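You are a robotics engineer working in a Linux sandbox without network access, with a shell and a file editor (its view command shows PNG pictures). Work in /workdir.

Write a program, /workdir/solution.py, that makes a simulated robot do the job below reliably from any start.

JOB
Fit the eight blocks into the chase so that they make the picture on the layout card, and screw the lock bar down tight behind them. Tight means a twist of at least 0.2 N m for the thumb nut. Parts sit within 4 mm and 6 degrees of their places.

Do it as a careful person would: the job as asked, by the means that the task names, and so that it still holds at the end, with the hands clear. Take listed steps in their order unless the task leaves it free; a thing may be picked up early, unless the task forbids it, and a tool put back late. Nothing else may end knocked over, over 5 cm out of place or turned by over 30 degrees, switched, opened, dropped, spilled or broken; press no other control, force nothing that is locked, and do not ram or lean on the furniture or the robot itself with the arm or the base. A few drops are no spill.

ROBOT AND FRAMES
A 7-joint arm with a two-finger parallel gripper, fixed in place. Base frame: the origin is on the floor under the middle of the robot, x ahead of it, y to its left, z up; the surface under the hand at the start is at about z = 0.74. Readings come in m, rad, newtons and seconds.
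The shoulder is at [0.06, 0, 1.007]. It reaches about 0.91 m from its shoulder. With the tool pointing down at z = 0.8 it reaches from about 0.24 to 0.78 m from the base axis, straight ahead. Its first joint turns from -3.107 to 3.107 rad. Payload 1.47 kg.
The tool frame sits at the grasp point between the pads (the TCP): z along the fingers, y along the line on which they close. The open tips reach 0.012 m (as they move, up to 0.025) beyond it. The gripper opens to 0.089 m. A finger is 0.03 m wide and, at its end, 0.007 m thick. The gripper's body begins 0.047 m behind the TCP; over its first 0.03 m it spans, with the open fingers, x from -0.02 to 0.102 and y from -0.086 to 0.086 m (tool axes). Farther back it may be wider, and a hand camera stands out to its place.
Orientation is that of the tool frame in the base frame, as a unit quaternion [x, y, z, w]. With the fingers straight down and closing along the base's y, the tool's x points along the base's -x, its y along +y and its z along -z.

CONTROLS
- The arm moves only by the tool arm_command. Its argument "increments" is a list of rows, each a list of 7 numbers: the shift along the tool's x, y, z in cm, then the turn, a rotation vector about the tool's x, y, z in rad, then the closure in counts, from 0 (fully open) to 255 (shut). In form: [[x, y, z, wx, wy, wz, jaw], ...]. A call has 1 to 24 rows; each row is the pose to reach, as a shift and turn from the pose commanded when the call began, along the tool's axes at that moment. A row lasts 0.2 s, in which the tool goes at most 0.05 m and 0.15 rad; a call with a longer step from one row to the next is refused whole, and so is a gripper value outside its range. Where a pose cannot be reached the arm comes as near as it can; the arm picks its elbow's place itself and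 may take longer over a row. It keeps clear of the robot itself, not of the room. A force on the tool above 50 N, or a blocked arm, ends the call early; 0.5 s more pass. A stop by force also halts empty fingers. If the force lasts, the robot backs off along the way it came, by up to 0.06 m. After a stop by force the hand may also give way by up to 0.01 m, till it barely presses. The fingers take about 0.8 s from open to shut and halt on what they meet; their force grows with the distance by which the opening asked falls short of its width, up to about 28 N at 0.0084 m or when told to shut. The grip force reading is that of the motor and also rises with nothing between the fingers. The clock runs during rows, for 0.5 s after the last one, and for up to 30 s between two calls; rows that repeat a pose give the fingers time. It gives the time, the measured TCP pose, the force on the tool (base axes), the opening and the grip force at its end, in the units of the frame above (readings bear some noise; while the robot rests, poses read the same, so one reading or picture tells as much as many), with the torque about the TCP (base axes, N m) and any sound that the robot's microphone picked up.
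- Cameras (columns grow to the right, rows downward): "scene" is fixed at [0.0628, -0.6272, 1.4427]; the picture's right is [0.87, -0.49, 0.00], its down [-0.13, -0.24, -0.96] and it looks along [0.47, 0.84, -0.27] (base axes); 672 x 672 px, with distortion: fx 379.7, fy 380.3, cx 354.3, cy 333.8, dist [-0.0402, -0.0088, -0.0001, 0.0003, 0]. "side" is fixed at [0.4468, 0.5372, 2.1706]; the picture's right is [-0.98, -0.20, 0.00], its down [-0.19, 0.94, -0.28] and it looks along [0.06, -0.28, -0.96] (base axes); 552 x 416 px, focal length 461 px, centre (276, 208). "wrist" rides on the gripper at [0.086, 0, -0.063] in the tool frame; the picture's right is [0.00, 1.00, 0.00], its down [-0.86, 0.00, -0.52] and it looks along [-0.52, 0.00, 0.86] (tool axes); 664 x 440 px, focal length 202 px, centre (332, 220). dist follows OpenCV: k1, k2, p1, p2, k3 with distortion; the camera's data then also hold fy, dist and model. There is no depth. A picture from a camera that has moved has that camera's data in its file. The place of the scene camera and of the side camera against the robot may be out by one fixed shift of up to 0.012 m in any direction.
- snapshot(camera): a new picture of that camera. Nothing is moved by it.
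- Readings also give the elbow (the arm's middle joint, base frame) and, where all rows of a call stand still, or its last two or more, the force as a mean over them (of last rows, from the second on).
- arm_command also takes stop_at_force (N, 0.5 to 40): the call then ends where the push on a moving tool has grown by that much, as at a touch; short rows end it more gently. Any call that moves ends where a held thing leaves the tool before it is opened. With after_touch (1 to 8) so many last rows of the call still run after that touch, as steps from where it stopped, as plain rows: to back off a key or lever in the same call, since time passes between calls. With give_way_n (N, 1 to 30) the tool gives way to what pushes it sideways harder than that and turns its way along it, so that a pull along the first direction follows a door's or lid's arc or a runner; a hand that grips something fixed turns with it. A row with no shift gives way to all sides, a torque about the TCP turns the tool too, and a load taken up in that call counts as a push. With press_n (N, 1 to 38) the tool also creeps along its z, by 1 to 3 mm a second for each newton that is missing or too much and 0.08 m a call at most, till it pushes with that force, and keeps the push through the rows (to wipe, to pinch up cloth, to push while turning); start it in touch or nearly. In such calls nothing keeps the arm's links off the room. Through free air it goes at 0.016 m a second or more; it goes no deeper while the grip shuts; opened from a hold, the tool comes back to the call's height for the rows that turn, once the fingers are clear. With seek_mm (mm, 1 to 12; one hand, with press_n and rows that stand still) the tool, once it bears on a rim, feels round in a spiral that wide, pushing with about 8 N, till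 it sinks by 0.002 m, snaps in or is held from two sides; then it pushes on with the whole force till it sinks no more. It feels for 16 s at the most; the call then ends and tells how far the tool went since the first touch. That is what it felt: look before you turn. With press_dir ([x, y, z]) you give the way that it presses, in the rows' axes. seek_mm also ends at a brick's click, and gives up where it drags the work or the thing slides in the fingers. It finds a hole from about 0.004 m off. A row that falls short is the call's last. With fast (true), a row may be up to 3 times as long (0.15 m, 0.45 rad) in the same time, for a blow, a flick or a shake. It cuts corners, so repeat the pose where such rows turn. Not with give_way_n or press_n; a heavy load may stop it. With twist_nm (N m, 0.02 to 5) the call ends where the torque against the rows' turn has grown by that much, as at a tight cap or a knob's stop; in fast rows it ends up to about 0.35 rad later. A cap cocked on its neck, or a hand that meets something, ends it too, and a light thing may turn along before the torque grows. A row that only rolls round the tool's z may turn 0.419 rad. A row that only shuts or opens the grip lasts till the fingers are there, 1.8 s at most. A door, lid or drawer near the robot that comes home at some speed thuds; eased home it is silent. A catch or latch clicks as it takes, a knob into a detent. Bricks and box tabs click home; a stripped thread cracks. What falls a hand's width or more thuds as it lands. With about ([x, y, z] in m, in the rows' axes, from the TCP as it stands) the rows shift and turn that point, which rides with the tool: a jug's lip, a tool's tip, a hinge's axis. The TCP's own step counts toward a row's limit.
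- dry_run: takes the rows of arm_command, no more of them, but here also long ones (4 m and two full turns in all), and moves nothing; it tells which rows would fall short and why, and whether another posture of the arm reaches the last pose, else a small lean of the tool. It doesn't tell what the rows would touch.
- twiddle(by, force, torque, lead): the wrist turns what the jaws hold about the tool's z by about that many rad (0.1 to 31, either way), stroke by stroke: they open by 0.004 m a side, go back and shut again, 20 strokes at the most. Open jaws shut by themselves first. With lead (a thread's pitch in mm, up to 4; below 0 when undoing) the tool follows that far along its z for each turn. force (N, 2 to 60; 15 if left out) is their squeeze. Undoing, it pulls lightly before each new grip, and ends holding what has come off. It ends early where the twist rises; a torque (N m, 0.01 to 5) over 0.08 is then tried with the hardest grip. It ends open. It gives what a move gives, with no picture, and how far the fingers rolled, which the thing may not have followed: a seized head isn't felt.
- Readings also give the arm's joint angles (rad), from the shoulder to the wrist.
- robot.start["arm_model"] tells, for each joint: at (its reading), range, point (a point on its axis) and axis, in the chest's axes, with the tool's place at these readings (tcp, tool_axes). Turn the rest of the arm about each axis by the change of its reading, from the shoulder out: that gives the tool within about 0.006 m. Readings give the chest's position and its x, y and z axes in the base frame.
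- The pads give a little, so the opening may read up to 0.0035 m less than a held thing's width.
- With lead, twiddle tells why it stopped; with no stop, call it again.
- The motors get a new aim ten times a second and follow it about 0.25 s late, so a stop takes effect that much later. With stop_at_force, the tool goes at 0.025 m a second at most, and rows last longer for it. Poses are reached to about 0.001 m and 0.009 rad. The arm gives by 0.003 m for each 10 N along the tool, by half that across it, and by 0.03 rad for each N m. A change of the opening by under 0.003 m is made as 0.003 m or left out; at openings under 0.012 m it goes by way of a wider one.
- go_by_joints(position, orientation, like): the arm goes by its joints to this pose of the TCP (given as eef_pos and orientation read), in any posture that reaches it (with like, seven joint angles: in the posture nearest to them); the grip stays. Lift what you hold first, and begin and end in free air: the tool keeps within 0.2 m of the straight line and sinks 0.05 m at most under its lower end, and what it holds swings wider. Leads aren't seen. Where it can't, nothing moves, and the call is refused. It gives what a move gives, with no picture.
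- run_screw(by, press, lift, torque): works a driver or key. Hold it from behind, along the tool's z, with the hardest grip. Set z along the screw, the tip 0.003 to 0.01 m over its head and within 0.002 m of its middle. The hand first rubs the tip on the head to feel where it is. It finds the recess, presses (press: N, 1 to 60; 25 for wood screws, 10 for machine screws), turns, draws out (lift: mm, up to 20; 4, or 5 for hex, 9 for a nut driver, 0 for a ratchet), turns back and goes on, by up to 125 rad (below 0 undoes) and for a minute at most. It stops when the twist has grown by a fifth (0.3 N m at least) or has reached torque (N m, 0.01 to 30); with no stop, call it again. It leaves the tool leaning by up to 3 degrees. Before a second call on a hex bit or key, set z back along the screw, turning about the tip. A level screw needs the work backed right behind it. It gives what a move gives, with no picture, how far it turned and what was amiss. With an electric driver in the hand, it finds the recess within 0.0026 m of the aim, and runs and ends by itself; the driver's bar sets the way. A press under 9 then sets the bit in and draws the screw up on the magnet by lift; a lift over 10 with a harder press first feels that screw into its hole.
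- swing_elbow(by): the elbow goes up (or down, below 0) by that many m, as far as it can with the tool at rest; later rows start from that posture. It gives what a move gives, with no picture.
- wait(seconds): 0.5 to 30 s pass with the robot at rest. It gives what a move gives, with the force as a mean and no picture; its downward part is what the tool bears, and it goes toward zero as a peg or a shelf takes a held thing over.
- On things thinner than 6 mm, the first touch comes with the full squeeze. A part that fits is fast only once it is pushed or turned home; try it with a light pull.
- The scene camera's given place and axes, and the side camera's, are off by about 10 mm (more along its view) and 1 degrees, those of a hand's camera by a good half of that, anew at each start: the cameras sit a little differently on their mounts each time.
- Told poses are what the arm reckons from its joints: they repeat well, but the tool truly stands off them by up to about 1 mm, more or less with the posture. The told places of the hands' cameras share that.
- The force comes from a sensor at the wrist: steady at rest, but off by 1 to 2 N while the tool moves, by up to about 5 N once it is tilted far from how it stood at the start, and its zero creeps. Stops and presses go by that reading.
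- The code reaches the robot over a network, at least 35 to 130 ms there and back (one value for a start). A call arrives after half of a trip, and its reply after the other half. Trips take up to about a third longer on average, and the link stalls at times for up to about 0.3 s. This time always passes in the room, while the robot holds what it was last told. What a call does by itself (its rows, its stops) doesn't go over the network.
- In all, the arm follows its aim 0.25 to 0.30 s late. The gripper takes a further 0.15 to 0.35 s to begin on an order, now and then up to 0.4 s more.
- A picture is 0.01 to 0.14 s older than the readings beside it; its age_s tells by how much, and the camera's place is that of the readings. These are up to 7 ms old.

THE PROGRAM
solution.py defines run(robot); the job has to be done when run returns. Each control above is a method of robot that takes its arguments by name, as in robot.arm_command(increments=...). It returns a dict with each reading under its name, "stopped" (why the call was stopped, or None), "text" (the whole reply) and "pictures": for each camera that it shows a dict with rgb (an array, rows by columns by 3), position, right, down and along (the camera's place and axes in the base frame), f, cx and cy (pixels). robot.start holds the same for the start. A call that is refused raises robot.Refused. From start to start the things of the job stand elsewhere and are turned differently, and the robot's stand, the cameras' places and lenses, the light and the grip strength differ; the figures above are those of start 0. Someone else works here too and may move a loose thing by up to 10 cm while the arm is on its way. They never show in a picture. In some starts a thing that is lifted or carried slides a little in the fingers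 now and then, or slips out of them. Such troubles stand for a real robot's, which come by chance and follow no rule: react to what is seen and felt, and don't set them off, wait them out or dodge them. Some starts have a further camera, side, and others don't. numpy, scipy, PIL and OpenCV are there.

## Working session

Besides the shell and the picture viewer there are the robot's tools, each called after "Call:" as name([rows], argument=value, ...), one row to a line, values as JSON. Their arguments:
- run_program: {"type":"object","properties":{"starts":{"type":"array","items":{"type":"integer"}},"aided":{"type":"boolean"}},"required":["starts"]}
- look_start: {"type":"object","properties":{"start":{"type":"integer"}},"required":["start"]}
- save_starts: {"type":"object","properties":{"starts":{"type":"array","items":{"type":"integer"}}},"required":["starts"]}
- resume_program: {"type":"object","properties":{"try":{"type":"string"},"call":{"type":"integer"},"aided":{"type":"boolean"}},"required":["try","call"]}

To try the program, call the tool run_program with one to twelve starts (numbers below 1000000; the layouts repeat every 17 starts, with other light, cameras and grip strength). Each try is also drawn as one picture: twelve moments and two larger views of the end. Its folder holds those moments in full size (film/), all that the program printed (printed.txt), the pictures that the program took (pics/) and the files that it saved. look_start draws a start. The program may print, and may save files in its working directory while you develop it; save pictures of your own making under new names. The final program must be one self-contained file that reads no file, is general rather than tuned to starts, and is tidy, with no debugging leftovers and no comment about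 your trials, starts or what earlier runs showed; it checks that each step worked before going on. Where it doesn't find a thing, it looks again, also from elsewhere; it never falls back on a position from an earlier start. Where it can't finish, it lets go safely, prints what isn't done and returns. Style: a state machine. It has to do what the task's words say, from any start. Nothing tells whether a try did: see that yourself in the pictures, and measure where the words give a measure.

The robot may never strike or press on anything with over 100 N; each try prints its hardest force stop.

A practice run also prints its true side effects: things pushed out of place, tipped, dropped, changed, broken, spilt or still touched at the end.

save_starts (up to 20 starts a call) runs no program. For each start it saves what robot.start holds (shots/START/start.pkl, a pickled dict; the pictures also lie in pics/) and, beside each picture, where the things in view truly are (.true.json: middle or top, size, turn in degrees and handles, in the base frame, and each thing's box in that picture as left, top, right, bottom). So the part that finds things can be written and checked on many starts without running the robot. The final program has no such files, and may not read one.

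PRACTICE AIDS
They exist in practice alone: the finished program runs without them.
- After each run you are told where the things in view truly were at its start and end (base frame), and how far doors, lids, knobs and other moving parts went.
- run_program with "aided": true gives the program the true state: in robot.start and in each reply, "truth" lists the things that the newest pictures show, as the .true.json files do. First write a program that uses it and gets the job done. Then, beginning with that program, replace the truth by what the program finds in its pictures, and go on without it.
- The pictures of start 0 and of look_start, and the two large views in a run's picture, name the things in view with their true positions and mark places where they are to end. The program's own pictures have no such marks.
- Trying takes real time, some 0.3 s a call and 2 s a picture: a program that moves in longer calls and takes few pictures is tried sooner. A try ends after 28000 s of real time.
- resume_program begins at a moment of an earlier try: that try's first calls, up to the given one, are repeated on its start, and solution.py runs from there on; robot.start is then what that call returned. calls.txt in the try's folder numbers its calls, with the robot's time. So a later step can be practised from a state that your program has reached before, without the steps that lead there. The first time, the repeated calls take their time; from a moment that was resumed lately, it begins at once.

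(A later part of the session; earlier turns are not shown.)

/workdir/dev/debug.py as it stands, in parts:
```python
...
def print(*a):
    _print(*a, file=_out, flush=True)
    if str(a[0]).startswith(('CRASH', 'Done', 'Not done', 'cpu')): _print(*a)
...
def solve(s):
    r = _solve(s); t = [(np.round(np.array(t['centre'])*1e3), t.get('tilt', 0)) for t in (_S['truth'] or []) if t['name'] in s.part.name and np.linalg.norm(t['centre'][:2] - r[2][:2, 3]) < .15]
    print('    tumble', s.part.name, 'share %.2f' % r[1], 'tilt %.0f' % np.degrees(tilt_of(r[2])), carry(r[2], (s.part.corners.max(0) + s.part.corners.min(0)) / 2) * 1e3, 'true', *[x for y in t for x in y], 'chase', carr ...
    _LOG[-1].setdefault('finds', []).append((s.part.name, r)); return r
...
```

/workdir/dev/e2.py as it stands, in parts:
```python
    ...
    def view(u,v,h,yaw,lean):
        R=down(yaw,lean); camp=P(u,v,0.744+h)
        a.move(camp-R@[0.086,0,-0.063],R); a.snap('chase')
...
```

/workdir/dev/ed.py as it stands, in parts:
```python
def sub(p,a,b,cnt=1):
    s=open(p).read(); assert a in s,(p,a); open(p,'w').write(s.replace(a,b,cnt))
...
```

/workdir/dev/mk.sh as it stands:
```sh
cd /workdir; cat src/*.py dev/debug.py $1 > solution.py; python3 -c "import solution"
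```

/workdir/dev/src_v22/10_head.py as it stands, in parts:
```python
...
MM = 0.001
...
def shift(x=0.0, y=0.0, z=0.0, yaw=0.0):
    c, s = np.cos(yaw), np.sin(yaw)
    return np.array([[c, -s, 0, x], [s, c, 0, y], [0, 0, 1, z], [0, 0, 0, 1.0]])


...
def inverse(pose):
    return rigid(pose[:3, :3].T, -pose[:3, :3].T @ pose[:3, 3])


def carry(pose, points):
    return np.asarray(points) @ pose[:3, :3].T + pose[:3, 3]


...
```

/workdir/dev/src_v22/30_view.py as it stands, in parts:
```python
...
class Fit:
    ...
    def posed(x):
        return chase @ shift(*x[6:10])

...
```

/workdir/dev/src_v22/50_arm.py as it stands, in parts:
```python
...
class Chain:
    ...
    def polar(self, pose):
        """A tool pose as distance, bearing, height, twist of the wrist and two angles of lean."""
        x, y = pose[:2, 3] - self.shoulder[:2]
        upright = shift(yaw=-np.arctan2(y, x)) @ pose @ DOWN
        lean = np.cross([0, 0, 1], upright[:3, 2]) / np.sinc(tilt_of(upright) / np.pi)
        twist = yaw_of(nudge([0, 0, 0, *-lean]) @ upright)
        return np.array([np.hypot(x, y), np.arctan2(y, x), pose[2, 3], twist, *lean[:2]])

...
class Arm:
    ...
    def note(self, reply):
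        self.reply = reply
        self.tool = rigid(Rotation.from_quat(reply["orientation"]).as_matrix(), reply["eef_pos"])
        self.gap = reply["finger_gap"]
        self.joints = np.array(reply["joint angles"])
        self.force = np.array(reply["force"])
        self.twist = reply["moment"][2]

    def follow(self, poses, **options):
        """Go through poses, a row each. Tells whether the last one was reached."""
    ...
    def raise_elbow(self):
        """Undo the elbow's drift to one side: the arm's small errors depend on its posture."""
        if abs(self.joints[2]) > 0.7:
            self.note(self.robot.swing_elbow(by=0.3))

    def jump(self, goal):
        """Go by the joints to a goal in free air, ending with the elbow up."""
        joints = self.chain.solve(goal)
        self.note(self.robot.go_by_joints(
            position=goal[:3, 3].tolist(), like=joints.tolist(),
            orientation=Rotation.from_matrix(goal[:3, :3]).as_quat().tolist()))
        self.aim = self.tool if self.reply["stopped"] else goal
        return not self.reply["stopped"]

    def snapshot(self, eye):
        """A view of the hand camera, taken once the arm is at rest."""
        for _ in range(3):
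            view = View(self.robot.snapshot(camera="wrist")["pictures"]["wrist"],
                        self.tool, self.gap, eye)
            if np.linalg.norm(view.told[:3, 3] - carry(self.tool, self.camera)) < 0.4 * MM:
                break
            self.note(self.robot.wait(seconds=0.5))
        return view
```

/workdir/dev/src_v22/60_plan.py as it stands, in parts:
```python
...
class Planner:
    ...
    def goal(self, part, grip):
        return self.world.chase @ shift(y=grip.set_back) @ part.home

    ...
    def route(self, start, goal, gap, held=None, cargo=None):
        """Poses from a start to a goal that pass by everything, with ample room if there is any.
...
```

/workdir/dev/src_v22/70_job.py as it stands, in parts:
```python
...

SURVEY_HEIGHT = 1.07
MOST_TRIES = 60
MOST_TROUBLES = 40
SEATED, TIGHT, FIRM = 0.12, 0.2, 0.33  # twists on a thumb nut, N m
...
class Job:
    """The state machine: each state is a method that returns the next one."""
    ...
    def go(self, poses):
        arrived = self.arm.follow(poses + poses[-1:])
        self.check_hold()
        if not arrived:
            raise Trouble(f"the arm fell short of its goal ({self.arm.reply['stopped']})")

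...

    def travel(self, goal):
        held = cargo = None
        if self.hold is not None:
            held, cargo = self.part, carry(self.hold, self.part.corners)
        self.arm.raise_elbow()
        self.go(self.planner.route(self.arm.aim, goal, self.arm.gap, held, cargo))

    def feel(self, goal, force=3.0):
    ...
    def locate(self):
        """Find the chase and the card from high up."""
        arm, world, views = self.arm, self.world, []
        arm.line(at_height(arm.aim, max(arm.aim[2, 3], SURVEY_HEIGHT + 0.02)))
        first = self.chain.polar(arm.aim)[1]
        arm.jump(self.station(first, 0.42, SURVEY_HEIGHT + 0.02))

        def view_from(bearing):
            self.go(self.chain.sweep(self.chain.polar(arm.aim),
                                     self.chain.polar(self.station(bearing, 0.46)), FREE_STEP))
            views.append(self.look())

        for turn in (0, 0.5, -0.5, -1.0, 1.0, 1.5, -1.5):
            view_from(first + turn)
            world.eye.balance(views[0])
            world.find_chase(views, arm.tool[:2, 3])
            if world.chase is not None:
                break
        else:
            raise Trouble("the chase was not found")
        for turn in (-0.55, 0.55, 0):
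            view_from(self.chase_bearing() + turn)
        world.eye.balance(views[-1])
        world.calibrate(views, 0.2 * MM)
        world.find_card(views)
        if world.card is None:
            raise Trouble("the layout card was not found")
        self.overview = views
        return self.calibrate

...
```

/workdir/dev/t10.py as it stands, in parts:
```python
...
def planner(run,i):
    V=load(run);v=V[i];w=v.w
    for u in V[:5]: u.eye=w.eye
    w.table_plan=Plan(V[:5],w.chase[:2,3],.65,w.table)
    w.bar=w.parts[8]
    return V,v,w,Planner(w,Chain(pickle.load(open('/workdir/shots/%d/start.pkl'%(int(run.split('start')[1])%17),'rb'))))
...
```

```bash
cd /workdir && cat dev/ed.py && python - <<'E'
import sys; sys.path.insert(0,'dev')
from ed import *
sub(A,'''            if np.linalg.norm(view.told[:3, 3] - carry(self.tool, self.camera)) < 0.4 * MM:
                break
            self.note(self.robot.wait(seconds=0.5))
        return view''','''            lag = carry(inverse(self.tool), view.told[:3, 3]) - self.camera
            if np.linalg.norm(lag) < 0.4 * MM:
                break
            self.note(self.robot.wait(seconds=0.5))
        self.camera += 0.2 * lag
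        return view''')
sub(A,'''    def jump(self, goal):''','''    def contorted(self):
        """Whether the wrist has flipped over, or the elbow stands far out to one side."""
        return abs(self.joints[4]) > np.pi / 2 and self.joints[5] < 0 or abs(self.joints[2]) > 1.2

    def jump(self, goal):''')
sub(J,'''    def travel(self, goal):
        held = cargo = None
        if self.hold is not None:
            held, cargo = self.part, carry(self.hold, self.part.corners)
        self.arm.raise_elbow()
        self.go(self.planner.route(self.arm.aim, goal, self.arm.gap, held, cargo))
''','''    def route_to(self, goal):
        held = cargo = None
        if self.hold is not None:
            held, cargo = self.part, carry(self.hold, self.part.corners)
        return self.planner.route(self.arm.aim, goal, self.arm.gap, held, cargo)

    def travel(self, goal):
        """Go to a goal in the plain posture; an empty hand that loses it on the way starts anew."""
        for _ in range(2):
            self.arm.raise_elbow()
            if self.arm.contorted():
                self.unwind()
            self.go(self.route_to(goal))
            if self.hold is not None or not self.arm.contorted():
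                return

    def unwind(self):
        """Go up till the hand is well clear of everything, and take the plain posture there."""
        arm = self.arm
        _, bearing, _, twist, _, _ = self.chain.polar(arm.aim)
        station = self.station(bearing, *JUMP_STATION)
        arm.follow(self.route_to(station @ shift(yaw=-twist - 0.2 * arm.joints[6])))
        if arm.tool[2, 3] > self.world.table + 0.2:
            arm.jump(station)
''')
sub(J,'''SURVEY_HEIGHT = 1.07
''','''SURVEY_HEIGHT = 1.07
JUMP_STATION = (0.42, 1.09)  # distance from the shoulder and height at which postures change
''')
sub(J,'''max(arm.aim[2, 3], SURVEY_HEIGHT + 0.02)))''','''max(arm.aim[2, 3], JUMP_STATION[1])))''')
sub(J,'''self.station(first, 0.42, SURVEY_HEIGHT + 0.02)''','''self.station(first, *JUMP_STATION)''')
E
awk 'length>100' src/*.py; sh dev/mk.sh; cat src/40_world.py; ls dev; cat dev/drop1.py
```

```text
def sub(p,a,b,cnt=1):
    s=open(p).read(); assert a in s,(p,a); open(p,'w').write(s.replace(a,b,cnt))
def cut(p,a,b,new=''):
    s=open(p).read(); i=s.index(a); j=s.index(b,i) if b else len(s); open(p,'w').write(s[:i]+new+s[j:])
import glob
H,T,V,W,A,P,J=[glob.glob('/workdir/src/%d_*.py'%n)[0] for n in (10,20,30,40,50,60,70)];D='/workdir/dev/debug.py'


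# --------------------------------------------------------------------------- what is where

CARD_MARGIN = 5 * MM
AMPLE = 0.02
HEIGHT_WORTH = np.array([1, 1, 1.5])


class World:
    """Where the chase, the card and the parts are, as far as the pictures have told."""

    def __init__(self):
        self.eye = Eye()
        self.parts = make_parts()
        self.bar = next(part for part in self.parts if part.kind == "bar")
        self.nuts = [part for part in self.parts if part.kind == "nut"]
        self.table = TABLE
        self.chase = None
        self.card = None
        self.table_plan = None

    def card_body(self):
        return self.card @ CARD_FACE, CARD_BOXES

    def part_bodies(self, *left_out):
        return [(part.pose, part.boxes) for part in self.parts
                if part.pose is not None and part not in left_out]

    def loose(self):
        return [part for part in self.parts if not part.fitted]

    def movable(self):
        """The parts that may be taken up: once the lock bar is in, what is fitted stays."""
        return self.loose() if self.bar.fitted else self.parts

    def locked(self):
        return any(part.pose is not None and self.on_stud(part) for part in self.parts)

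    def offset_of(self, part):
        """The shift and the turn by which a part lies off its place."""
        return six_of(inverse(self.chase @ part.home) @ part.pose)

    def lag_of(self, part):
        """How far the hindmost corner of a part still has to go toward the closed end."""
        return (carry(nudge(self.offset_of(part)), part.corners) - part.corners)[:, 1].max()

    def in_place(self, part):
        offset = np.abs(self.offset_of(part))
        return offset[:3].max() < 3.3 * MM and offset[3:].max() < 0.06

    def on_stud(self, part):
        x, y, z = np.abs(self.offset_of(part)[:3])
        return part.kind == "nut" and max(x, y, z / 2) < 4 * MM and tilt_of(part.pose) < 0.2

    def in_chase(self, part):
        if part.pose is None:
            return False
        points = carry(inverse(self.chase) @ part.pose, part.boxes.mean(2))
        return footprint_distance(points, PLATE_BOXES).min() < 0

    def best_view(self, views, pose):
        """The view that shows a spot best."""
        spot = carry(pose, np.c_[disc(np.zeros(2), 0.03, 8), np.full(8, 0.02)])

        def worth(view):
            shown = view.shows(view.project(spot)) & (view.hits(spot, [view.gripper]) > 1)
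            sight = view.pose[:3, 3] - pose[:3, 3]
            return shown.mean() ** 4 * sight[2] / np.linalg.norm(sight) ** 3

        return max(views, key=worth)

    # The chase and the card

    def trace_chase(self, view, reaches=(8, 4, 2, 1.5)):
        return fit_marks(view, lambda x: self.chase @ nudge(x), [0.01] * 5 + [0.1], CHASE_MARKS,
                         reaches, backs=self.part_bodies())

    def find_chase(self, views, middle):
        matches = Plan(views, middle, 0.6, self.table + 0.015).matches(CHASE_PATTERN, 2, 4, 60)
        if matches and matches[0][0] > 0.78:
            self.chase = at_height(matches[0][1], self.table + PLATE)
            if not self.calibrate(views, 0.0002):
                self.chase = None

    def calibrate(self, views, height_spread):
        """Learn the camera's error and the chase's pose together. Tells whether they agree."""
        fits = [self.trace_chase(view) for view in views]
        traces = [fit.trace for fit in fits if fit.agreement > 0.5 and len(fit.trace.points) > 90]
        if not traces:
            return False
        self.chase, miss = calibrate(traces, self.chase, self.eye, height_spread)
        self.table = self.chase[2, 3] - PLATE
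        return miss < 0.45

    def find_card(self, views):
        plan = Plan(views, self.chase[:2, 3], 0.65, self.table)
        for score, pose in plan.matches(CARD_PATTERN, 1, 4, 120):
            fits = [self.trace_card(view, pose, (8, 4, 2)) for view in views]
            fit = max(fits, key=lambda one: one.agreement * len(one.trace.points))
            if score > 0.85 and fit.agreement > 0.5:
                self.card, self.table_plan = fit.pose @ inverse(CARD_FACE), plan

    @staticmethod
    def trace_card(view, pose, reaches):
        return fit_marks(view, lambda x: pose @ shift(x[0], x[1], 0, x[2]) @ CARD_FACE,
                         (0.02, 0.02, 0.1), CARD_MARKS, reaches)

    # The parts

    def surroundings(self, part):
        """What may hide a part's edges. To a block, a wall counts as a neighbour of its height."""
        fixed, others = [(self.chase, CHASE_BOXES), self.card_body()], self.part_bodies(part)
        if part.kind == "nut":
            return dict(own=part.boxes, covers=fixed + others)
        if part.kind == "block":
            others.append((self.chase, WALL_BOXES + mm_boxes(((-1, 1), (-1, 1), (0, 11)))))
        return dict(own=part.boxes, covers=fixed, backs=others)

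    def ground_at(self, part, pose):
        """The height at which a part stands level at some place."""
        x, y = carry(inverse(self.chase), pose[:3, 3])[:2]
        on_bar = self.bar.fitted and part.kind == "nut" and y > 5 * CELL
        return self.table + (PLATE + on_bar * BAR_TOP) * (abs(x) < INNER and 0 < y < 0.17)

    def trace_part(self, view, part, pose, slack):
        """Fit a level part that lies within so many metres of a pose."""
        reach = np.clip(slack * view.focal / np.linalg.norm((view.pose - pose)[:3, 3]), 2, 9)
        pose = at_height(pose, self.ground_at(part, pose))
        return fit_level(view, pose, part.marks, (reach, (reach + 1) / 2, 1.5, 1.5),
                         **self.surroundings(part))

    def search(self, parts, views, middle, half, least_worth):
        """Look for level parts in a square of the table. Gives those that were found."""
        if not parts:
            return []
        plan = Plan(views, middle, half, self.table + BLOCK_TOP, [self.card_body()])
        for pose, boxes in self.part_bodies(*parts):
            plan.blank(pose, boxes)
        found = []
        for part in sorted(parts, key=lambda one: (one.kind == "nut", -len(one.marks))):
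            fits = []
            for score, top in plan.matches(part.pattern, 4, turns=1 if part.kind == "nut" else 36):
                if score > 0.5:
                    view = self.best_view(views, top)
                    owner = self.owner(part, [one for one in parts if one not in found], top)
                    fit = self.trace_part(view, owner, self.lowered(view, part, top), 4 * MM)
                    fits.append((score + fit.agreement, owner, fit.pose, top))
            worth, owner, pose, top = max(fits, key=lambda entry: entry[0], default=[0] * 4)
            if worth > least_worth and (owner.pose is None or apart(owner.pose, pose) < 0.13):
                owner.found_at(pose)
                plan.blank(top, part.boxes)
                found.append(owner)
        return found

    @staticmethod
    def owner(part, sought, pose):
        """Which part a find is: as the nuts look alike, the one that was nearest, or is lost."""
        if part.kind != "nut":
            return part
        return min((one for one in sought if one.kind == "nut"),
                   key=lambda nut: 0.02 if nut.pose is None else apart(nut.pose, pose))

    def lowered(self, view, part, top):
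        """The pose of a part whose face was seen along the line of sight to a level pose."""
        ground, camera = self.ground_at(part, top), view.pose[:3, 3]
        share = (ground + part.face - camera[2]) / (top[2, 3] - camera[2])
        return shift(*(camera + share * (top[:3, 3] - camera))[:2], ground, yaw_of(top))

    def in_sight(self, view, part):
        """Whether a view shows enough of a part's place to tell if the part is there."""
        face = np.vstack([points for _, points, _ in part.pattern[:-1]])
        face = carry(part.pose, np.c_[face, np.full(len(face), part.face)])
        covers = [view.gripper] + self.part_bodies(part)
        shown = view.shows(view.project(face)) & (view.hits(face, covers) > 0.98)
        sight = view.pose[:3, 3] - face.mean(0)
        distance = np.linalg.norm(sight)
        return shown.mean() > 0.6 and distance < 0.26 and sight[2] > 0.45 * distance

    def observe(self, view, left_out=None, forget=True):
        """Bring the places of the parts near the hand up to date. Gives those that were seen."""
        seen = []
        parts = [part for part in self.parts if part is not left_out and not part.tumbled]
        for part in parts:
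            if part.pose is not None and self.in_sight(view, part):
                fits = [self.trace_part(view, part, part.pose, slack * MM) for slack in (1.5, 4)]
                fit = max(fits, key=lambda one: one.agreement)
                if fit.agreement > 0.72:
                    part.pose = fit.pose
                    seen.append(part)
                elif forget and not part.fitted:
                    part.lose()
        unseen = [part for part in parts if part not in seen and not part.fitted]
        return seen + self.search(unseen, [view], view.tool[:2, 3], 0.16, 1.5)

    def adopt(self, part, pose, views):
        """Take over a pose that may be any way up; its edges tell whether the part is level.

        A nut that is found over a stud sits on its thread, and is that stud's nut from then on.
        """
        for nut in self.loose():
            stud = self.chase @ nut.home @ shift(z=THREAD_START)
            if part.kind == nut.kind == "nut" and apart(pose @ shift(z=NUT_TOP / 2), stud) < 5 * MM:
                part.pose, part.trail, part.tumbled = nut.pose, nut.trail, nut.tumbled
                nut.found_at(stud, tumbled=True)
                return
        part.found_at(pose)
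        if tilt_of(pose) < 0.07 and abs(pose[2, 3] - self.ground_at(part, pose)) < 2.5 * MM:
            level = shift(*pose[:3, 3], yaw_of(pose))
            fit = self.trace_part(self.best_view(views, pose), part, level, 2 * MM)
            if fit.agreement > 0.72:
                part.pose = fit.pose
                return
        part.tumbled = part.suspect or not self.in_place(part)

    # Room for the hand

    def room(self, tool, gap, left_out=(), cargo=None, wary=True):
        """How far the hand, and the points of a cargo in its frame, stay from everything.

        The card's place is less sure than the others; a wary answer takes it to stand nearer.
        """
        points = hand_points(round(gap / MM))
        points = carry(tool, points if cargo is None else np.vstack([points, cargo]))
        least = min(AMPLE, HEIGHT_WORTH[2] * (points[:, 2].min() - self.table))
        if least < 0:
            return least
        card, boxes = self.card_body()
        to_card = box_distance(carry(inverse(card), points), boxes).min()
        least = min(least, to_card - CARD_MARGIN * (1 if wary else -0.5))
        for pose, boxes in [(self.chase, CHASE_BOXES)] + self.part_bodies(*left_out):
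            if apart(pose, tool) < 0.18 + np.abs(boxes).max():
                local = carry(inverse(pose), points)
                low, high = boxes[..., 0].min(0) - AMPLE, boxes[..., 1].max(0) + AMPLE
                least = box_distance(local[((low < local) & (local < high)).all(1)] * HEIGHT_WORTH,
                                     boxes * HEIGHT_WORTH[:, None]).min(initial=least)
        return least

    def heights(self, spots):
        """The height of what is known to lie at some spots of the table."""
        points = np.c_[spots.reshape(-1, 2), np.full(spots[..., 0].size, self.table)]
        heights = points[:, 2].copy()
        for pose, boxes in [(self.chase, CHASE_BOXES)] + self.part_bodies():
            x, y, _ = carry(inverse(pose), points).T
            for (left, right), (front, back), (_, top) in boxes + [MM, -MM]:
                inside = (left < x) & (x < right) & (front < y) & (y < back) & (tilt_of(pose) < 0.1)
                heights[inside] = np.maximum(heights[inside], pose[2, 3] + top + MM)
        return heights.reshape(spots.shape[:-1])

    def inland(self, spots):
        """How far spots lie inside the edge of the table; 0 for those that are not on it."""
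        plan = self.table_plan
        cells = np.clip((spots - plan.origin) / plan.STEP, 0, len(plan.table) - 1).astype(int)
        return plan.inland[cells[..., 0], cells[..., 1]]
base.py
brief.sh
cal_17.pkl
cal_19.pkl
cal_20.pkl
cal_22.pkl
cal_23.pkl
cal_24.pkl
cal_25.pkl
cal_26.pkl
cal_28.pkl
cal_29.pkl
cal_30.pkl
cal_31.pkl
cal_32.pkl
debug.py
drop.py
drop2.py
drop3.py
e.py
e1.py
e2.py
e3.py
e4.py
e40.py
e41.py
e42.py
e43.py
e44.py
e45.py
e46.py
e50.py
e51.py
e52.py
e60.py
e61.py
ed.py
edgepts.npy
fake.py
fin.py
final_v19.py
final_v20.py
fitchase.py
fitpic.py
fitpic2.py
fitpic3.py
flip.py
g1.pkl
gauge.py
geo.py
lib.py
m2.py
m3.py
m4.py
m5.py
m6.py
miss.py
miss1.py
mk.sh
mont.py
mos.npy
o1.txt
o2.txt
p1.py
p2.py
p3.py
p4.py
p5.py
peek.py
poses1.pkl
r304.py
res.py
sheet.py
src_v16
src_v17
src_v18
src_v19
src_v20
src_v21
src_v22
sum.sh
sw.py
t1.py
t10.py
t11.py
t12.py
t13.py
t14.py
t15.py
t16.py
t2.py
t20.py
t21.py
t22.py
t23.py
t24.py
t3.py
t30.py
t31.py
t32.py
t4.py
t40.py
t41.py
t42.py
t43.py
t44.py
t5.py
t6.py
t7.py
t8.py
t9.py
tr.py
undo.py
x1.py
x2.py
x3.pycat: dev/drop1.py: No such file or directory
```

```bash
cd /workdir && cat dev/res.py; echo ------; cat dev/r304.py; echo -----; cat dev/drop3.py; echo ----; cat dev/drop2.py; cat dev/brief.sh
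```

```text
"""python3 res.py RUN CALL body.py : builds solution.py that resumes with the world state of that run"""
import sys,pickle,base64,subprocess
run,call,body=sys.argv[1],int(sys.argv[2]),sys.argv[3]
L=[l for l in pickle.load(open(f'/workdir/runs/{run}/log.pkl','rb')) if l['call']<=call];l=dict(L[-1]);del l['pic'],l['truth']
s=pickle.load(open('/workdir/shots/%d/start.pkl'%(int(run.split('start')[1])%17),'rb'))
s={k:v for k,v in s.items() if k!='text'};s['pictures']={'wrist':{'position':s['pictures']['wrist']['position']}}
open('/tmp/extra.py','w').write(f'''
import base64 as _b
_l, _s0 = _pk.loads(_b.b64decode({base64.b64encode(pickle.dumps((l,s)))!r}))
_init = Job.__init__
def init(s, robot):
    real = robot.start; robot.start = _s0; _init(s, robot); w = s.world; _S['calls'] = {call}; _S['job'] = s
    s.arm.note(robot.wait(seconds=0.5)); s.arm.aim = s.arm.tool; s.arm.jaw = int(np.interp(s.arm.gap, JAW_GAPS, JAW_COUNTS))
    w.eye.mount, w.eye.gains, w.chase, w.card, w.table = _l['mount'], _l['gains'], _l['chase'], _l['card'], _l['table']
    w.on_table = lambda *a: True
    for p, (pose, fitted) in zip(w.parts, _l['poses']): p.pose, p.fitted = pose, fitted
    s.part = next((p for p in w.parts if p.name == _l['part']), None); s.hold = _l['hold']
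    if s.hold is not None: s.grip = Grip(inverse(s.hold), _l['width'], 0); s.arm.jaw = 255
Job.__init__ = init
'''+open(body).read())
subprocess.run(['sh','/workdir/dev/mk.sh','/tmp/extra.py'])
------

# ---- practice: go on from a known state
def _locate(s):
    w = s.world
    w.eye.mount, w.eye.gains, w.chase, w.card, w.table = np.array([[0.999870056733159, 0.007704611104179779, -0.014160106502517573, 0.0030946979693152205], [-0.007628891674026619, 0.9999563533938218, 0.005393636913638289, 0.0018038714204080943], [0.014201044336782353, -0.005284910128237177, 0.9998851934420677, 0.0029817939224912036], [0.0, 0.0, 0.0, 1.0]]), np.float32(np.array([0.98591548204422, 1.1111111640930176, 1.1320754289627075])), np.array([[0.7699474760022555, 0.6381072669996452, 0.0, 0.32216205267434667], [-0.6381072669996453, 0.7699474760022555, 0.0, 0.3066852065372852], [0.0, 0.0, 1.0, 0.7505389877386119], [0.0, 0.0, 0.0, 1.0]]), np.array([[0.8938891937110799, 0.44828797593350106, -6.89598246898472e-18, 0.4991071810787789], [-0.44828797593350117, 0.8938891937110799, 1.8060063339770936e-17, 0.47597001126819727], [0.0, -2.342968893560996e-17, 1.0, 0.7405389877386119], [0.0, 0.0, 0.0, 1.0]]), 0.7405389877386119
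    for p, (a, b) in zip(w.parts, [(np.array([[0.7674744766425087, 0.641079501857849, 0.0, 0.3000423391839153], [-0.6410795018578489, 0.7674744766425085, 0.0, 0.3420801213586097], [0.0, 0.0, 1.0, 0.7504501489341284], [0.0, 0.0, 0.0, 1.0]]), True), (np.array([[0.7697337837393529, 0.6383650226714332, 0.0, 0.32980032702050827], [-0.6383650226714331, 0.769733783739353, 0.0, 0.3172068992339213], [0.0, 0.0, 1.0, 0.7505158894831708], [0.0, 0.0, 0.0, 1.0]]), True), (np.array([[0.7675990813155903, 0.6409303007062954, 0.0, 0.3690980571046399], [-0.6409303007062952, 0.7675990813155903, 0.0, 0.3015852620827951], [0.0, 0.0, 1.0, 0.7504558652783733], [0.0, 0.0, 0.0, 1.0]]), True), (np.array([[0.7702577641334685, 0.6377326844314244, 0.0, 0.32586025044338734], [-0.6377326844314245, 0.7702577641334685, 0.0, 0.35341132707183853], [0.0, 0.0, 1.0, 0.7503347668661703], [0.0, 0.0, 0.0, 1.0]]), True), (np.array([[0.7695375767012708, 0.6386015330742136, 0.0, 0.37515818190196965], [-0.6386015330742137, 0.7695375767012707, 0.0, 0.3295052791333854], [0.0, 0.0, 1.0, 0.7502549775841963], [0.0, 0.0, 0.0, 1.0]]), True), (np.array([[0.7686970244000015, 0.6396130741929709, 0.0, 0.3518679769597529], [-0.6396130741929706, 0.7686970244000015, 0.0, 0.38201984913449744], [0.0, 0.0, 1.0, 0.7504866445755733], [0.0, 0.0, 0.0, 1.0]]), True), (np.array([[0.768334681983747, 0.6400482922881163, 0.0, 0.4183658785218712], [-0.6400482922881162, 0.7683346819837469, 0.0, 0.3610506077384038], [0.0, 0.0, 1.0, 0.7504661910391631], [0.0, 0.0, 0.0, 1.0]]), True), (np.array([[0.7625701804065311, 0.6469054953814746, 0.0, 0.367645505674158], [-0.6469054953814748, 0.7625701804065309, 0.0, 0.4020015753133004], [0.0, 0.0, 1.0, 0.7504994627249412], [0.0, 0.0, 0.0, 1.0]]), True), (np.array([[0.7703312819813769, 0.6376438786665553, 0.0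, 0.4203382531950398], [-0.6376438786665551, 0.7703312819813769, 0.0, 0.4248261917227618], [0.0, 0.0, 1.0, 0.7505101846677308], [0.0, 0.0, 0.0, 1.0]]), True), (np.array([[0.7699474760022555, 0.6381072669996452, 0.0, 0.3860423970345931], [-0.6381072669996453, 0.7699474760022555, 0.0, 0.45271787960881515], [0.0, 0.0, 1.0, 0.762538987738612], [0.0, 0.0, 0.0, 1.0]]), True), (None, False)]): p.pose, p.fitted = a, b
    s.arm.line(at_height(s.arm.aim, 0.9)); views = []
    for turn in (-0.55, 0, 0.55):
        s.travel(s.station(s.chase_bearing() + turn, 0.46)); s.arm.open_to(FULL_GAP); views.append(s.look())
    w.table_plan = Plan(views, w.chase[:2, 3], 0.65, w.table)
    w.parts[-1].trail = np.array([0.35, 0.5])
    return s.choose
Job.locate = _locate
_run = run
def run(robot):
    robot.start["pictures"] = robot.snapshot(camera="wrist")["pictures"]
    _run(robot)
-----

# ---- practice: bar and nuts first, each let fall from a tilted hand
_mp = make_parts
def make_parts():
    p = _mp(); return p[8:] + p[:8]
_choose = Job.choose
def choose(s):
    return s.finish if all(p.fitted for p in s.world.parts[:3]) else _choose(s)
Job.choose = choose
_follow = Arm.follow; _D = dict(done={}, rng=None)
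def follow(s, poses, **o):
    j = _S['job']
    if _S['state'] == 'bring' and j.hold is not None and len(poses) > 4 and _D['done'].get(j.part.name, 0) < 3:
        if _D['rng'] is None: _D['rng'] = np.random.default_rng(int(abs(j.world.eye.mount[0, 3]) * 1e7))
        _D['done'][j.part.name] = _D['done'].get(j.part.name, 0) + 1; _S['state'] = 'drop'
        k = _D['rng'].choice(len(poses) - 1)
        _follow(s, poses[:k] + [between(poses[max(k - 1, 0)], poses[k], _D['rng'].random())])
        t = raised(s.aim, .015) @ nudge([0, 0, 0, *_D['rng'].uniform(-.5, .5, 2), 0]) if _D['done'][j.part.name] > 1 else s.aim
        if j.world.room(t, s.gap, [j.part], carry(j.hold, j.part.corners)) > .008 and j.planner.reaches(t): s.follow(s.way_to(t))
        s.open_to(j.grip.width + .008); s.follow(s.way_to(raised(s.aim, .03))); s.open_to(0); print('    DROP')
        return False
    return _follow(s, poses, **o)
Arm.follow = follow
----

# ---- practice: let parts fall on purpose, to exercise the recovery
_follow = Arm.follow; _D = dict(done={}, rng=None)
def follow(s, poses, **o):
    j = _S['job']
    if _S['state'] == 'bring' and j.hold is not None and len(poses) > 4 and _D['done'].get(j.part.name, 0) < dict(nut=3, bar=2, block=0)[j.part.kind]:
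        if _D['rng'] is None: _D['rng'] = np.random.default_rng(int(abs(j.world.eye.mount[0, 3]) * 1e7))
        _D['done'][j.part.name] = _D['done'].get(j.part.name, 0) + 1
        d = np.array([min(footprint_distance(carry(inverse(p) @ T @ j.hold, j.part.corners), b).min() for p, b in j.world.part_bodies(j.part) + [(j.world.chase, WALL_BOXES)]) for T in poses[:-1]])
        w = (d < -0.002) + (.5 if j.part.kind == 'nut' else .02); k = _D['rng'].choice(len(w), p=w / w.sum())
        _follow(s, poses[:k] + [between(poses[max(k - 1, 0)], poses[k], _D['rng'].random())]); s.open_to(j.grip.width + .008); s.follow(s.way_to(raised(s.aim, .03))); s.open_to(0); print('    DROP')
        return False
    return _follow(s, poses, **o)
Arm.follow = follow
# brief.sh RUN : troubles, finds and rescue grasps
grep -v "^    #\|approach\|hold True\|\] bring\|\] recover\|inspect\|offset\|seat_b\|set_aside\|\] hunt\|\] review\|locate\|calibrate\|mount\|start_nut\|screw_nut\|CHASE\|^cpu" runs/$1/dbg.txt | grep -v "aside0" | awk '/DROP/{print; getline; next} {print}' | sed 's/ block//g; s/ thumb nut//; s/ q \[.*//; s/  */ /g; s/back0 aside1 //; s/ chase \[/ @[/; s/\.[0-9]\([] ]\)/\1/g; s/\. / /g' | cut -c1-${2:-130}
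```

```bash
cd /workdir && cat >> dev/debug.py <<'E'
_unwind = Job.unwind
def unwind(s):
    q = s.arm.joints; _unwind(s); print('    UNWIND held', s.hold is not None, q, '->', s.arm.joints)
Job.unwind = unwind
E
cat > dev/flip2.py <<'E'

# ---- practice: flip the wrist on purpose
def _force_flip(s):
    arm = s.arm; st = s.station(s.chain.polar(arm.aim)[1], *JUMP_STATION)
    s.go(s.route_to(st)); goal = st @ shift(yaw=1.2); like = s.chain.solve(goal) * [1, 1, 1, 1, 1, -1, 1] + [0, 0, 0, 0, 3.0, 0, -np.pi]
    arm.note(arm.robot.go_by_joints(position=goal[:3, 3].tolist(), like=like.tolist(), orientation=Rotation.from_matrix(goal[:3, :3]).as_quat().tolist())); arm.aim = arm.tool
    p = s.chain.polar(goal); p[2], p[5] = 0.86, 0.2
    arm.follow(s.route_to(s.chain.posed(p))); print('    FLIP', arm.joints, arm.tool[2, 3])
_F = dict(n=0)
_approach, _lift = Job.approach, Job.lift
def approach(s):
    if _F['n'] == 0: _F['n'] = 1; _force_flip(s)
    return _approach(s)
def lift(s):
    r = _lift(s)
    if _F['n'] == 1: _F['n'] = 2; _force_flip(s)
    return r
Job.approach, Job.lift = approach, lift
E
cat dev/drop3.py dev/flip2.py > /tmp/x.py; sh dev/mk.sh /tmp/x.py
```

```text
(no output)
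```

Call:
run_program(starts=[406,407,401,403,405,410], aided=true)

```text
start 406: the program ran to its end; ended at 1156 s after 755 calls; force stops 0; side effects: none; picture: runs/061_start406/film.png
truly, at the start (base frame, m): hook block middle [0.526, 0.085, 0.752], turned 110.0 degrees; large square block middle [0.068, 0.478, 0.752], turned 36.0 degrees; zigzag block middle [0.538, 0.307, 0.752], turned -142.0 degrees; branch block middle [0.147, 0.378, 0.752], turned -65.0 degrees; long block middle [0.222, 0.609, 0.752], turned -138.0 degrees; corner block middle [0.26, 0.5, 0.752], turned -81.0 degrees; short block middle [0.419, 0.193, 0.752], turned -120.0 degrees; small square block middle [0.542, 0.206, 0.752], turned 49.0 degrees; lock bar middle [0.733, 0.213, 0.757], turned 55.0 degrees; thumb nut middle [-0.027, 0.57, 0.751], turned 144.0 degrees; thumb nut middle [0.241, 0.302, 0.751], turned -46.0 degrees; layout card middle [0.542, 0.561, 0.873], turned -28.0 degrees
truly, at the end (base frame, m): hook block middle [0.526, 0.085, 0.752], turned 110.0 degrees; large square block middle [0.068, 0.478, 0.752], turned 36.0 degrees; zigzag block middle [0.537, 0.334, 0.752], turned -158.0 degrees; branch block middle [0.147, 0.378, 0.752], turned -65.0 degrees; long block middle [0.222, 0.609, 0.752], turned -138.0 degrees; corner block middle [0.261, 0.502, 0.752], turned -83.0 degrees; short block middle [0.419, 0.193, 0.752], turned -120.0 degrees; small square block middle [0.537, 0.198, 0.752], turned 51.0 degrees; lock bar middle [0.417, 0.421, 0.767], turned -40.0 degrees; thumb nut middle [0.453, 0.396, 0.773], turned 8.0 degrees; thumb nut middle [0.386, 0.453, 0.773], turned 179.0 degrees; layout card middle [0.542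, 0.561, 0.873], turned -28.0 degrees
Not done: the short block is not in its place; the small square block is not in its place; the corner block is not in its place; the long block is not in its place; the branch block is not in its place; the zigzag block is not in its place; the large square block is not in its place; the hook block is not in its place
cpu 54 views 88

start 407: the program ran to its end; ended at 1686 s after 1005 calls; force stops 0; side effects: none; picture: runs/061_start407/film.png
truly, at the start (base frame, m): hook block middle [0.526, 0.082, 0.752], turned 120.0 degrees; large square block middle [0.12, 0.481, 0.752], turned 56.0 degrees; zigzag block middle [0.525, 0.245, 0.752], turned 86.0 degrees; branch block middle [0.187, 0.369, 0.752], turned -2.0 degrees; long block middle [0.138, 0.591, 0.752], turned -101.0 degrees; corner block middle [0.278, 0.449, 0.752], turned -58.0 degrees; short block middle [0.439, 0.196, 0.752], turned -115.0 degrees; small square block middle [0.466, 0.139, 0.752], turned 68.0 degrees; lock bar middle [0.778, 0.115, 0.757], turned 159.0 degrees; thumb nut middle [0.005, 0.715, 0.751], turned -119.0 degrees; thumb nut middle [0.23, 0.645, 0.751], turned -119.0 degrees
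truly, at the end (base frame, m): hook block middle [0.525, 0.08, 0.752], turned 119.0 degrees; large square block middle [0.12, 0.481, 0.752], turned 56.0 degrees; zigzag block middle [0.525, 0.245, 0.752], turned 86.0 degrees; branch block middle [0.187, 0.369, 0.752], turned -2.0 degrees; long block middle [0.138, 0.591, 0.752], turned -101.0 degrees; corner block middle [0.278, 0.449, 0.752], turned -58.0 degrees; short block middle [0.439, 0.196, 0.752], turned -115.0 degrees; small square block middle [0.466, 0.139, 0.752], turned 68.0 degrees; lock bar middle [0.196, 0.0, 0.063], turned -70.0 degrees; thumb nut middle [0.005, 0.715, 0.751], turned -119.0 degrees; thumb nut middle [0.23, 0.645, 0.751], turned -119.0 degrees; layout card middle [0.508, 0.509, 0.873], turned -38.0 degrees
Not done: the lock bar is not in its place; the left thumb nut is not tight; the right thumb nut is not tight; the short block is not in its place; the small square block is not in its place; the corner block is not in its place; the long block is not in its place; the branch block is not in its place; the zigzag block is not in its place; the large square block is not in its place; the hook block is not in its place
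cpu 209 views 279

start 401: the program ran to its end; ended at 1767 s after 1104 calls; force stops 0; side effects: none; picture: runs/061_start401/film.png
truly, at the start (base frame, m): hook block middle [0.389, -0.254, 0.752], turned 126.0 degrees; large square block middle [0.25, 0.27, 0.752], turned 17.0 degrees; zigzag block middle [0.546, -0.13, 0.752], turned 34.0 degrees; branch block middle [0.302, 0.186, 0.752], turned -105.0 degrees; long block middle [0.498, 0.301, 0.752], turned -157.0 degrees; corner block middle [0.48, 0.207, 0.752], turned 77.0 degrees; short block middle [0.311, -0.12, 0.752], turned 173.0 degrees; small square block middle [0.483, -0.201, 0.752], turned 61.0 degrees; lock bar middle [0.552, -0.337, 0.757], turned 15.0 degrees; thumb nut middle [0.622, 0.328, 0.751], turned 86.0 degrees; thumb nut middle [0.436, 0.435, 0.751], turned 94.0 degrees; layout card middle [0.743, 0.075, 0.873], turned -88.0 degrees
truly, at the end (base frame, m): hook block middle [0.389, -0.254, 0.752], turned 126.0 degrees; large square block middle [0.25, 0.27, 0.752], turned 17.0 degrees; zigzag block middle [0.546, -0.13, 0.752], turned 34.0 degrees; branch block middle [0.302, 0.186, 0.752], turned -105.0 degrees; long block middle [0.498, 0.301, 0.752], turned -157.0 degrees; corner block middle [0.542, 0.203, 0.752], turned 79.0 degrees; short block middle [0.311, -0.12, 0.752], turned 173.0 degrees; small square block middle [0.483, -0.201, 0.752], turned 61.0 degrees; lock bar middle [0.509, 0.046, 0.767], turned -77.0 degrees; thumb nut middle [0.523, 0.005, 0.773], turned 1.0 degrees; thumb nut middle [0.503, 0.091, 0.773], turned 55.0 degrees; layout card middle [0.747, 0.075, 0.873], turned -88.0 degrees
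Not done: the short block is not in its place; the small square block is not in its place; the corner block is not in its place; the long block is not in its place; the branch block is not in its place; the zigzag block is not in its place; the large square block is not in its place; the hook block is not in its place
cpu 103 views 163

start 403: the program ran to its end; ended at 1850 s after 1158 calls; force stops 0; side effects: none; picture: runs/061_start403/film.png
truly, at the start (base frame, m): hook block middle [0.579, -0.031, 0.752], turned -49.0 degrees; large square block middle [0.199, 0.398, 0.752], turned 58.0 degrees; zigzag block middle [0.647, 0.195, 0.752], turned 57.0 degrees; branch block middle [0.247, 0.289, 0.752], turned -55.0 degrees; long block middle [0.324, 0.47, 0.752], turned -146.0 degrees; corner block middle [0.329, 0.376, 0.752], turned 134.0 degrees; short block middle [0.533, 0.092, 0.752], turned -133.0 degrees; small square block middle [0.693, 0.113, 0.752], turned -149.0 degrees; lock bar middle [0.674, -0.188, 0.757], turned -154.0 degrees; thumb nut middle [0.385, 0.154, 0.751], turned 35.0 degrees; thumb nut middle [0.481, 0.358, 0.751], turned -16.0 degrees; layout card middle [0.719, 0.464, 0.873], turned -58.0 degrees
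truly, at the end (base frame, m): hook block middle [0.579, -0.031, 0.752], turned -49.0 degrees; large square block middle [0.199, 0.398, 0.752], turned 58.0 degrees; zigzag block middle [0.647, 0.191, 0.752], turned 56.0 degrees; branch block middle [0.247, 0.289, 0.752], turned -55.0 degrees; long block middle [0.324, 0.47, 0.752], turned -146.0 degrees; corner block middle [0.329, 0.376, 0.752], turned 134.0 degrees; short block middle [0.533, 0.092, 0.752], turned -133.0 degrees; small square block middle [0.693, 0.113, 0.752], turned -149.0 degrees; lock bar middle [0.537, 0.253, 0.767], turned -50.0 degrees; thumb nut middle [0.512, 0.29, 0.773], turned 92.0 degrees; thumb nut middle [0.568, 0.222, 0.773], turned -130.0 degrees; layout card middle [0.719, 0.465, 0.873], turned -58.0 degrees
Not done: the short block is not in its place; the small square block is not in its place; the corner block is not in its place; the long block is not in its place; the branch block is not in its place; the zigzag block is not in its place; the large square block is not in its place; the hook block is not in its place
cpu 94 views 165

start 405: the program ran to its end; ended at 2097 s after 1305 calls; force stops 0; side effects: none; picture: runs/061_start405/film.png
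truly, at the start (base frame, m): hook block middle [0.573, 0.023, 0.752], turned 128.0 degrees; large square block middle [0.245, 0.479, 0.752], turned 165.0 degrees; zigzag block middle [0.639, 0.172, 0.752], turned 99.0 degrees; branch block middle [0.3, 0.391, 0.752], turned -75.0 degrees; long block middle [0.456, 0.555, 0.752], turned -113.0 degrees; corner block middle [0.398, 0.424, 0.752], turned 161.0 degrees; short block middle [0.408, 0.147, 0.752], turned -109.0 degrees; small square block middle [0.716, 0.234, 0.752], turned -1.0 degrees; lock bar middle [0.708, 0.02, 0.757], turned 37.0 degrees; thumb nut middle [0.525, 0.489, 0.751], turned 110.0 degrees; thumb nut middle [0.28, 0.676, 0.751], turned 136.0 degrees
truly, at the end (base frame, m): hook block middle [0.573, 0.023, 0.752], turned 128.0 degrees; large square block middle [0.24, 0.476, 0.752], turned 165.0 degrees; zigzag block middle [0.66, 0.175, 0.752], turned 85.0 degrees; branch block middle [0.3, 0.391, 0.752], turned -75.0 degrees; long block middle [0.456, 0.555, 0.752], turned -113.0 degrees; corner block middle [0.398, 0.424, 0.752], turned 161.0 degrees; short block middle [0.408, 0.147, 0.752], turned -109.0 degrees; small square block middle [0.716, 0.234, 0.752], turned -1.0 degrees; lock bar middle [0.565, 0.336, 0.767], turned -56.0 degrees; thumb nut middle [0.593, 0.302, 0.773], turned -87.0 degrees; thumb nut middle [0.544, 0.375, 0.773], turned 34.0 degrees; layout card middle [0.714, 0.574, 0.873], turned -43.0 degrees
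Not done: the short block is not in its place; the small square block is not in its place; the corner block is not in its place; the long block is not in its place; the branch block is not in its place; the zigzag block is not in its place; the large square block is not in its place; the hook block is not in its place
cpu 116 views 194

start 410: the program ran to its end; ended at 1744 s after 1069 calls; force stops 0; side effects: none; picture: runs/061_start410/film.png
truly, at the start (base frame, m): hook block middle [0.574, 0.033, 0.752], turned -149.0 degrees; large square block middle [0.131, 0.481, 0.752], turned 44.0 degrees; zigzag block middle [0.599, 0.227, 0.752], turned 162.0 degrees; branch block middle [0.244, 0.365, 0.752], turned -46.0 degrees; long block middle [0.268, 0.563, 0.752], turned 8.0 degrees; corner block middle [0.335, 0.489, 0.752], turned 168.0 degrees; short block middle [0.496, 0.126, 0.752], turned -153.0 degrees; small square block middle [0.668, 0.15, 0.752], turned 52.0 degrees; lock bar middle [0.733, 0.069, 0.757], turned 124.0 degrees; thumb nut middle [0.348, 0.393, 0.751], turned 13.0 degrees; thumb nut middle [0.357, 0.6, 0.751], turned -168.0 degrees; layout card middle [0.641, 0.455, 0.873], turned -39.0 degrees
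truly, at the end (base frame, m): hook block middle [0.574, 0.033, 0.752], turned -149.0 degrees; large square block middle [0.131, 0.481, 0.752], turned 44.0 degrees; zigzag block middle [0.599, 0.227, 0.752], turned 162.0 degrees; branch block middle [0.244, 0.365, 0.752], turned -46.0 degrees; long block middle [0.312, 0.519, 0.752], turned 56.0 degrees; corner block middle [0.373, 0.55, 0.752], turned -89.0 degrees; short block middle [0.496, 0.126, 0.752], turned -153.0 degrees; small square block middle [0.668, 0.15, 0.752], turned 52.0 degrees; lock bar middle [0.47, 0.35, 0.767], turned -44.0 degrees; thumb nut middle [0.504, 0.322, 0.773], turned -67.0 degrees; thumb nut middle [0.441, 0.384, 0.773], turned 8.0 degrees; layout card middle [0.644, 0.457, 0.873], turned -40.0 degrees
Not done: the short block is not in its place; the small square block is not in its place; the corner block is not in its place; the long block is not in its place; the branch block is not in its place; the zigzag block is not in its place; the large square block is not in its place; the hook block is not in its place
cpu 106 views 151
```

```bash
cd /workdir && for r in runs/061_*; do echo "== $r"; grep "FLIP\|UNWIND" $r/dbg.txt | sed 's/  */ /g'; grep Trouble $r/dbg.txt | sort | uniq -c; done; sed -n 1,45p runs/061_start407/dbg.txt | cut -c1-200
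```

```text
== runs/061_start401
 FLIP [ 2.8 -0.8 -2.2 1.6 2.5 -1.3 -1.4] 0.8596
 UNWIND held False [ 2.9 -0.7 -2.5 1.5 2.7 -1.2 -1.6] -> [ 0.2 -0.5 0. 2.4 0. 0.9 -0. ]
 UNWIND held False [ 2.6 0.2 -2.1 2.7 -1.1 0.2 1.7] -> [ 0.5 -0.5 0. 2.4 0. 0.9 0. ]
 UNWIND held False [ 2.8 0.2 -2.3 2.6 -1.2 0.3 1.8] -> [ 0.5 -0.5 0. 2.4 0. 0.9 -0. ]
      1 Trouble: it found no way there; nothing moved
      3 Trouble: the left thumb nut slipped out of the fingers
      3 Trouble: the lock bar slipped out of the fingers
      3 Trouble: the right thumb nut slipped out of the fingers
== runs/061_start403
 FLIP [ 3.1 -0.9 -2. 1.6 2.4 -1.4 -1.3] 0.86
 UNWIND held False [ 3.1 -0.9 -2. 1.6 2.4 -1.3 -1.3] -> [ 0.5 -0.5 0. 2.4 0. 0.9 -0. ]
      1 Trouble: it found no way there; nothing moved
      3 Trouble: the left thumb nut slipped out of the fingers
      3 Trouble: the lock bar slipped out of the fingers
      3 Trouble: the right thumb nut slipped out of the fingers
== runs/061_start405
 FLIP [ 3.1 -1.2 -1.7 1.6 2.1 -1.6 -1.1] 0.86
 UNWIND held False [ 3.1 -1.2 -1.7 1.6 2.1 -1.6 -1.1] -> [ 0.7 -0.5 0. 2.4 0. 0.9 -0. ]
      1 Trouble: it found no way there; nothing moved
      1 Trouble: the arm fell short of its goal (stopped in row 22: the arm was blocked (arm near the robot's body); the commanded pose is now the measured one)
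      5 Trouble: the left thumb nut slipped out of the fingers
      3 Trouble: the lock bar slipped out of the fingers
      3 Trouble: the right thumb nut slipped out of the fingers
== runs/061_start406
 FLIP [ 3.1 -0.7 -1.5 1.8 2.3 -1.3 -1.2] 0.9838
 UNWIND held False [ 3.1 -0.7 -1.5 1.8 2.3 -1.3 -1.2] -> [ 0.9 -0.5 0. 2.4 0. 0.9 -0. ]
      1 Trouble: it found no way there; nothing moved
      3 Trouble: the left thumb nut slipped out of the fingers
      3 Trouble: the lock bar slipped out of the fingers
      1 Trouble: the right thumb nut slipped out of the fingers
== runs/061_start407
 FLIP [ 3.1 -0.8 -1.5 1.8 2.3 -1.4 -1.2] 0.9791
 UNWIND held False [ 3.1 -0.7 -1.5 1.8 2.3 -1.3 -1.2] -> [ 0.9 -0.5 0. 2.4 0. 0.9 -0. ]
      1 Trouble: it found no way there; nothing moved
      1 Trouble: the lock bar slipped out of the fingers
== runs/061_start410
 FLIP [ 3.1 -1.1 -1.5 1.8 2.1 -1.6 -1. ] 0.9139
 UNWIND held False [ 3.1 -1. -1.6 1.7 2.1 -1.5 -1.1] -> [ 0.8 -0.5 0. 2.4 0. 0.9 -0. ]
 UNWIND held False [ 0.6 0.5 0.1 1.9 -2.2 -0.6 1.5] -> [ 0.9 -0.5 0. 2.4 0. 0.9 -0. ]
      1 Trouble: it found no way there; nothing moved
      1 Trouble: the fingers met something on the way down to the left thumb nut
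      4 Trouble: the left thumb nut slipped out of the fingers
      1 Trouble: the lock bar has been moved
      4 Trouble: the lock bar slipped out of the fingers
      3 Trouble: the right thumb nut slipped out of the fingers
[0s #0 v0] locate   
[24s #19 v5] calibrate   
    mount [ 3.4  2.  15.2 -0.2 -0.4  0.8] table 0.7403 card [  7.  183.7 -10.   -0.   -0.    1. ] missing []
    FLIP [ 3.1 -0.8 -1.5  1.8  2.3 -1.4 -1.2] 0.9791
[60s #39 v11] approach lock bar  
    UNWIND held False [ 3.1 -0.7 -1.5  1.8  2.3 -1.3 -1.2] -> [ 0.9 -0.5  0.   2.4  0.   0.9 -0. ]
[75s #46 v12] grasp lock bar w12 back0 aside0 tumbled0 rough0 [ 3.7 -0.  43.7] y[0. 1. 0.] lean -9 tilt 9 q [ 0.3  1.  -0.2  1.   0.1  1.   0.5]
    #48 arm_ [458.7 -21.8  33.    1.1  -8.6  17.4] F[-0.4  0.2  0.3] gap 25.6 
Trouble: it found no way there; nothing moved
[97s #60 v14] recover lock bar  
[98s #61 v14] bring lock bar  
    DROP
Trouble: the lock bar slipped out of the fingers
[103s #66 v14] recover lock bar  
[105s #68 v14] hunt lock bar  
    tumble lock bar share -0.18 tilt 98 [425.4 167.4 837.1] true chase [145.3 -55.2  89. ]
[132s #86 v18] survey lock bar  
[155s #97 v23] hunt lock bar  
    tumble lock bar share -0.10 tilt 70 [451.7 168.4 873.4] true chase [174.7  -5.9 115.6]
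[179s #110 v27] survey lock bar  
[210s #128 v32] hunt lock bar  
    tumble lock bar share -0.05 tilt 92 [467.3 181.4 886.3] true chase [191.6   3.4 137.1]
[240s #151 v36] survey lock bar  
[264s #163 v41] hunt lock bar  
    tumble lock bar share -0.07 tilt 79 [458.1 179.  878.4] true chase [185.5  -4.5 124. ]
[288s #176 v45] survey lock bar  
[310s #187 v50] hunt lock bar  
    tumble lock bar share -0.06 tilt 75 [464.6 180.1 881. ] true chase [189.4   1.1 125.7]
[334s #200 v54] survey lock bar  
[372s #229 v59] hunt lock bar  
    tumble lock bar share -0.07 tilt 76 [456.2 166.2 882.7] true chase [177.4  -3.4 127.3]
[398s #244 v63] survey lock bar  
[425s #260 v68] hunt lock bar  
    tumble lock bar share -0.10 tilt 98 [408.3 168.1 861.1] true chase [140.4 -31.1 112.4]
[453s #278 v72] survey lock bar  
[475s #290 v77] hunt lock bar  
    tumble lock bar share -0.19 tilt 101 [404.2 171.9 837.1] true chase [134.  -30.7  89.7]
[499s #303 v81] survey lock bar  
[531s #321 v86] hunt lock bar  
    tumble lock bar share -0.05 tilt 86 [500.  254.4 838.5] true chase [163.7  60.7  85.7]
[559s #339 v90] survey lock bar  
[587s #356 v95] hunt lock bar  
    tumble lock bar share -0.08 tilt 62 [455.1 189.3 881.9] true chase [174.2   2.9 122.3]
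[618s #379 v99] survey lock bar  
[641s #390 v104] hunt lock bar  
```

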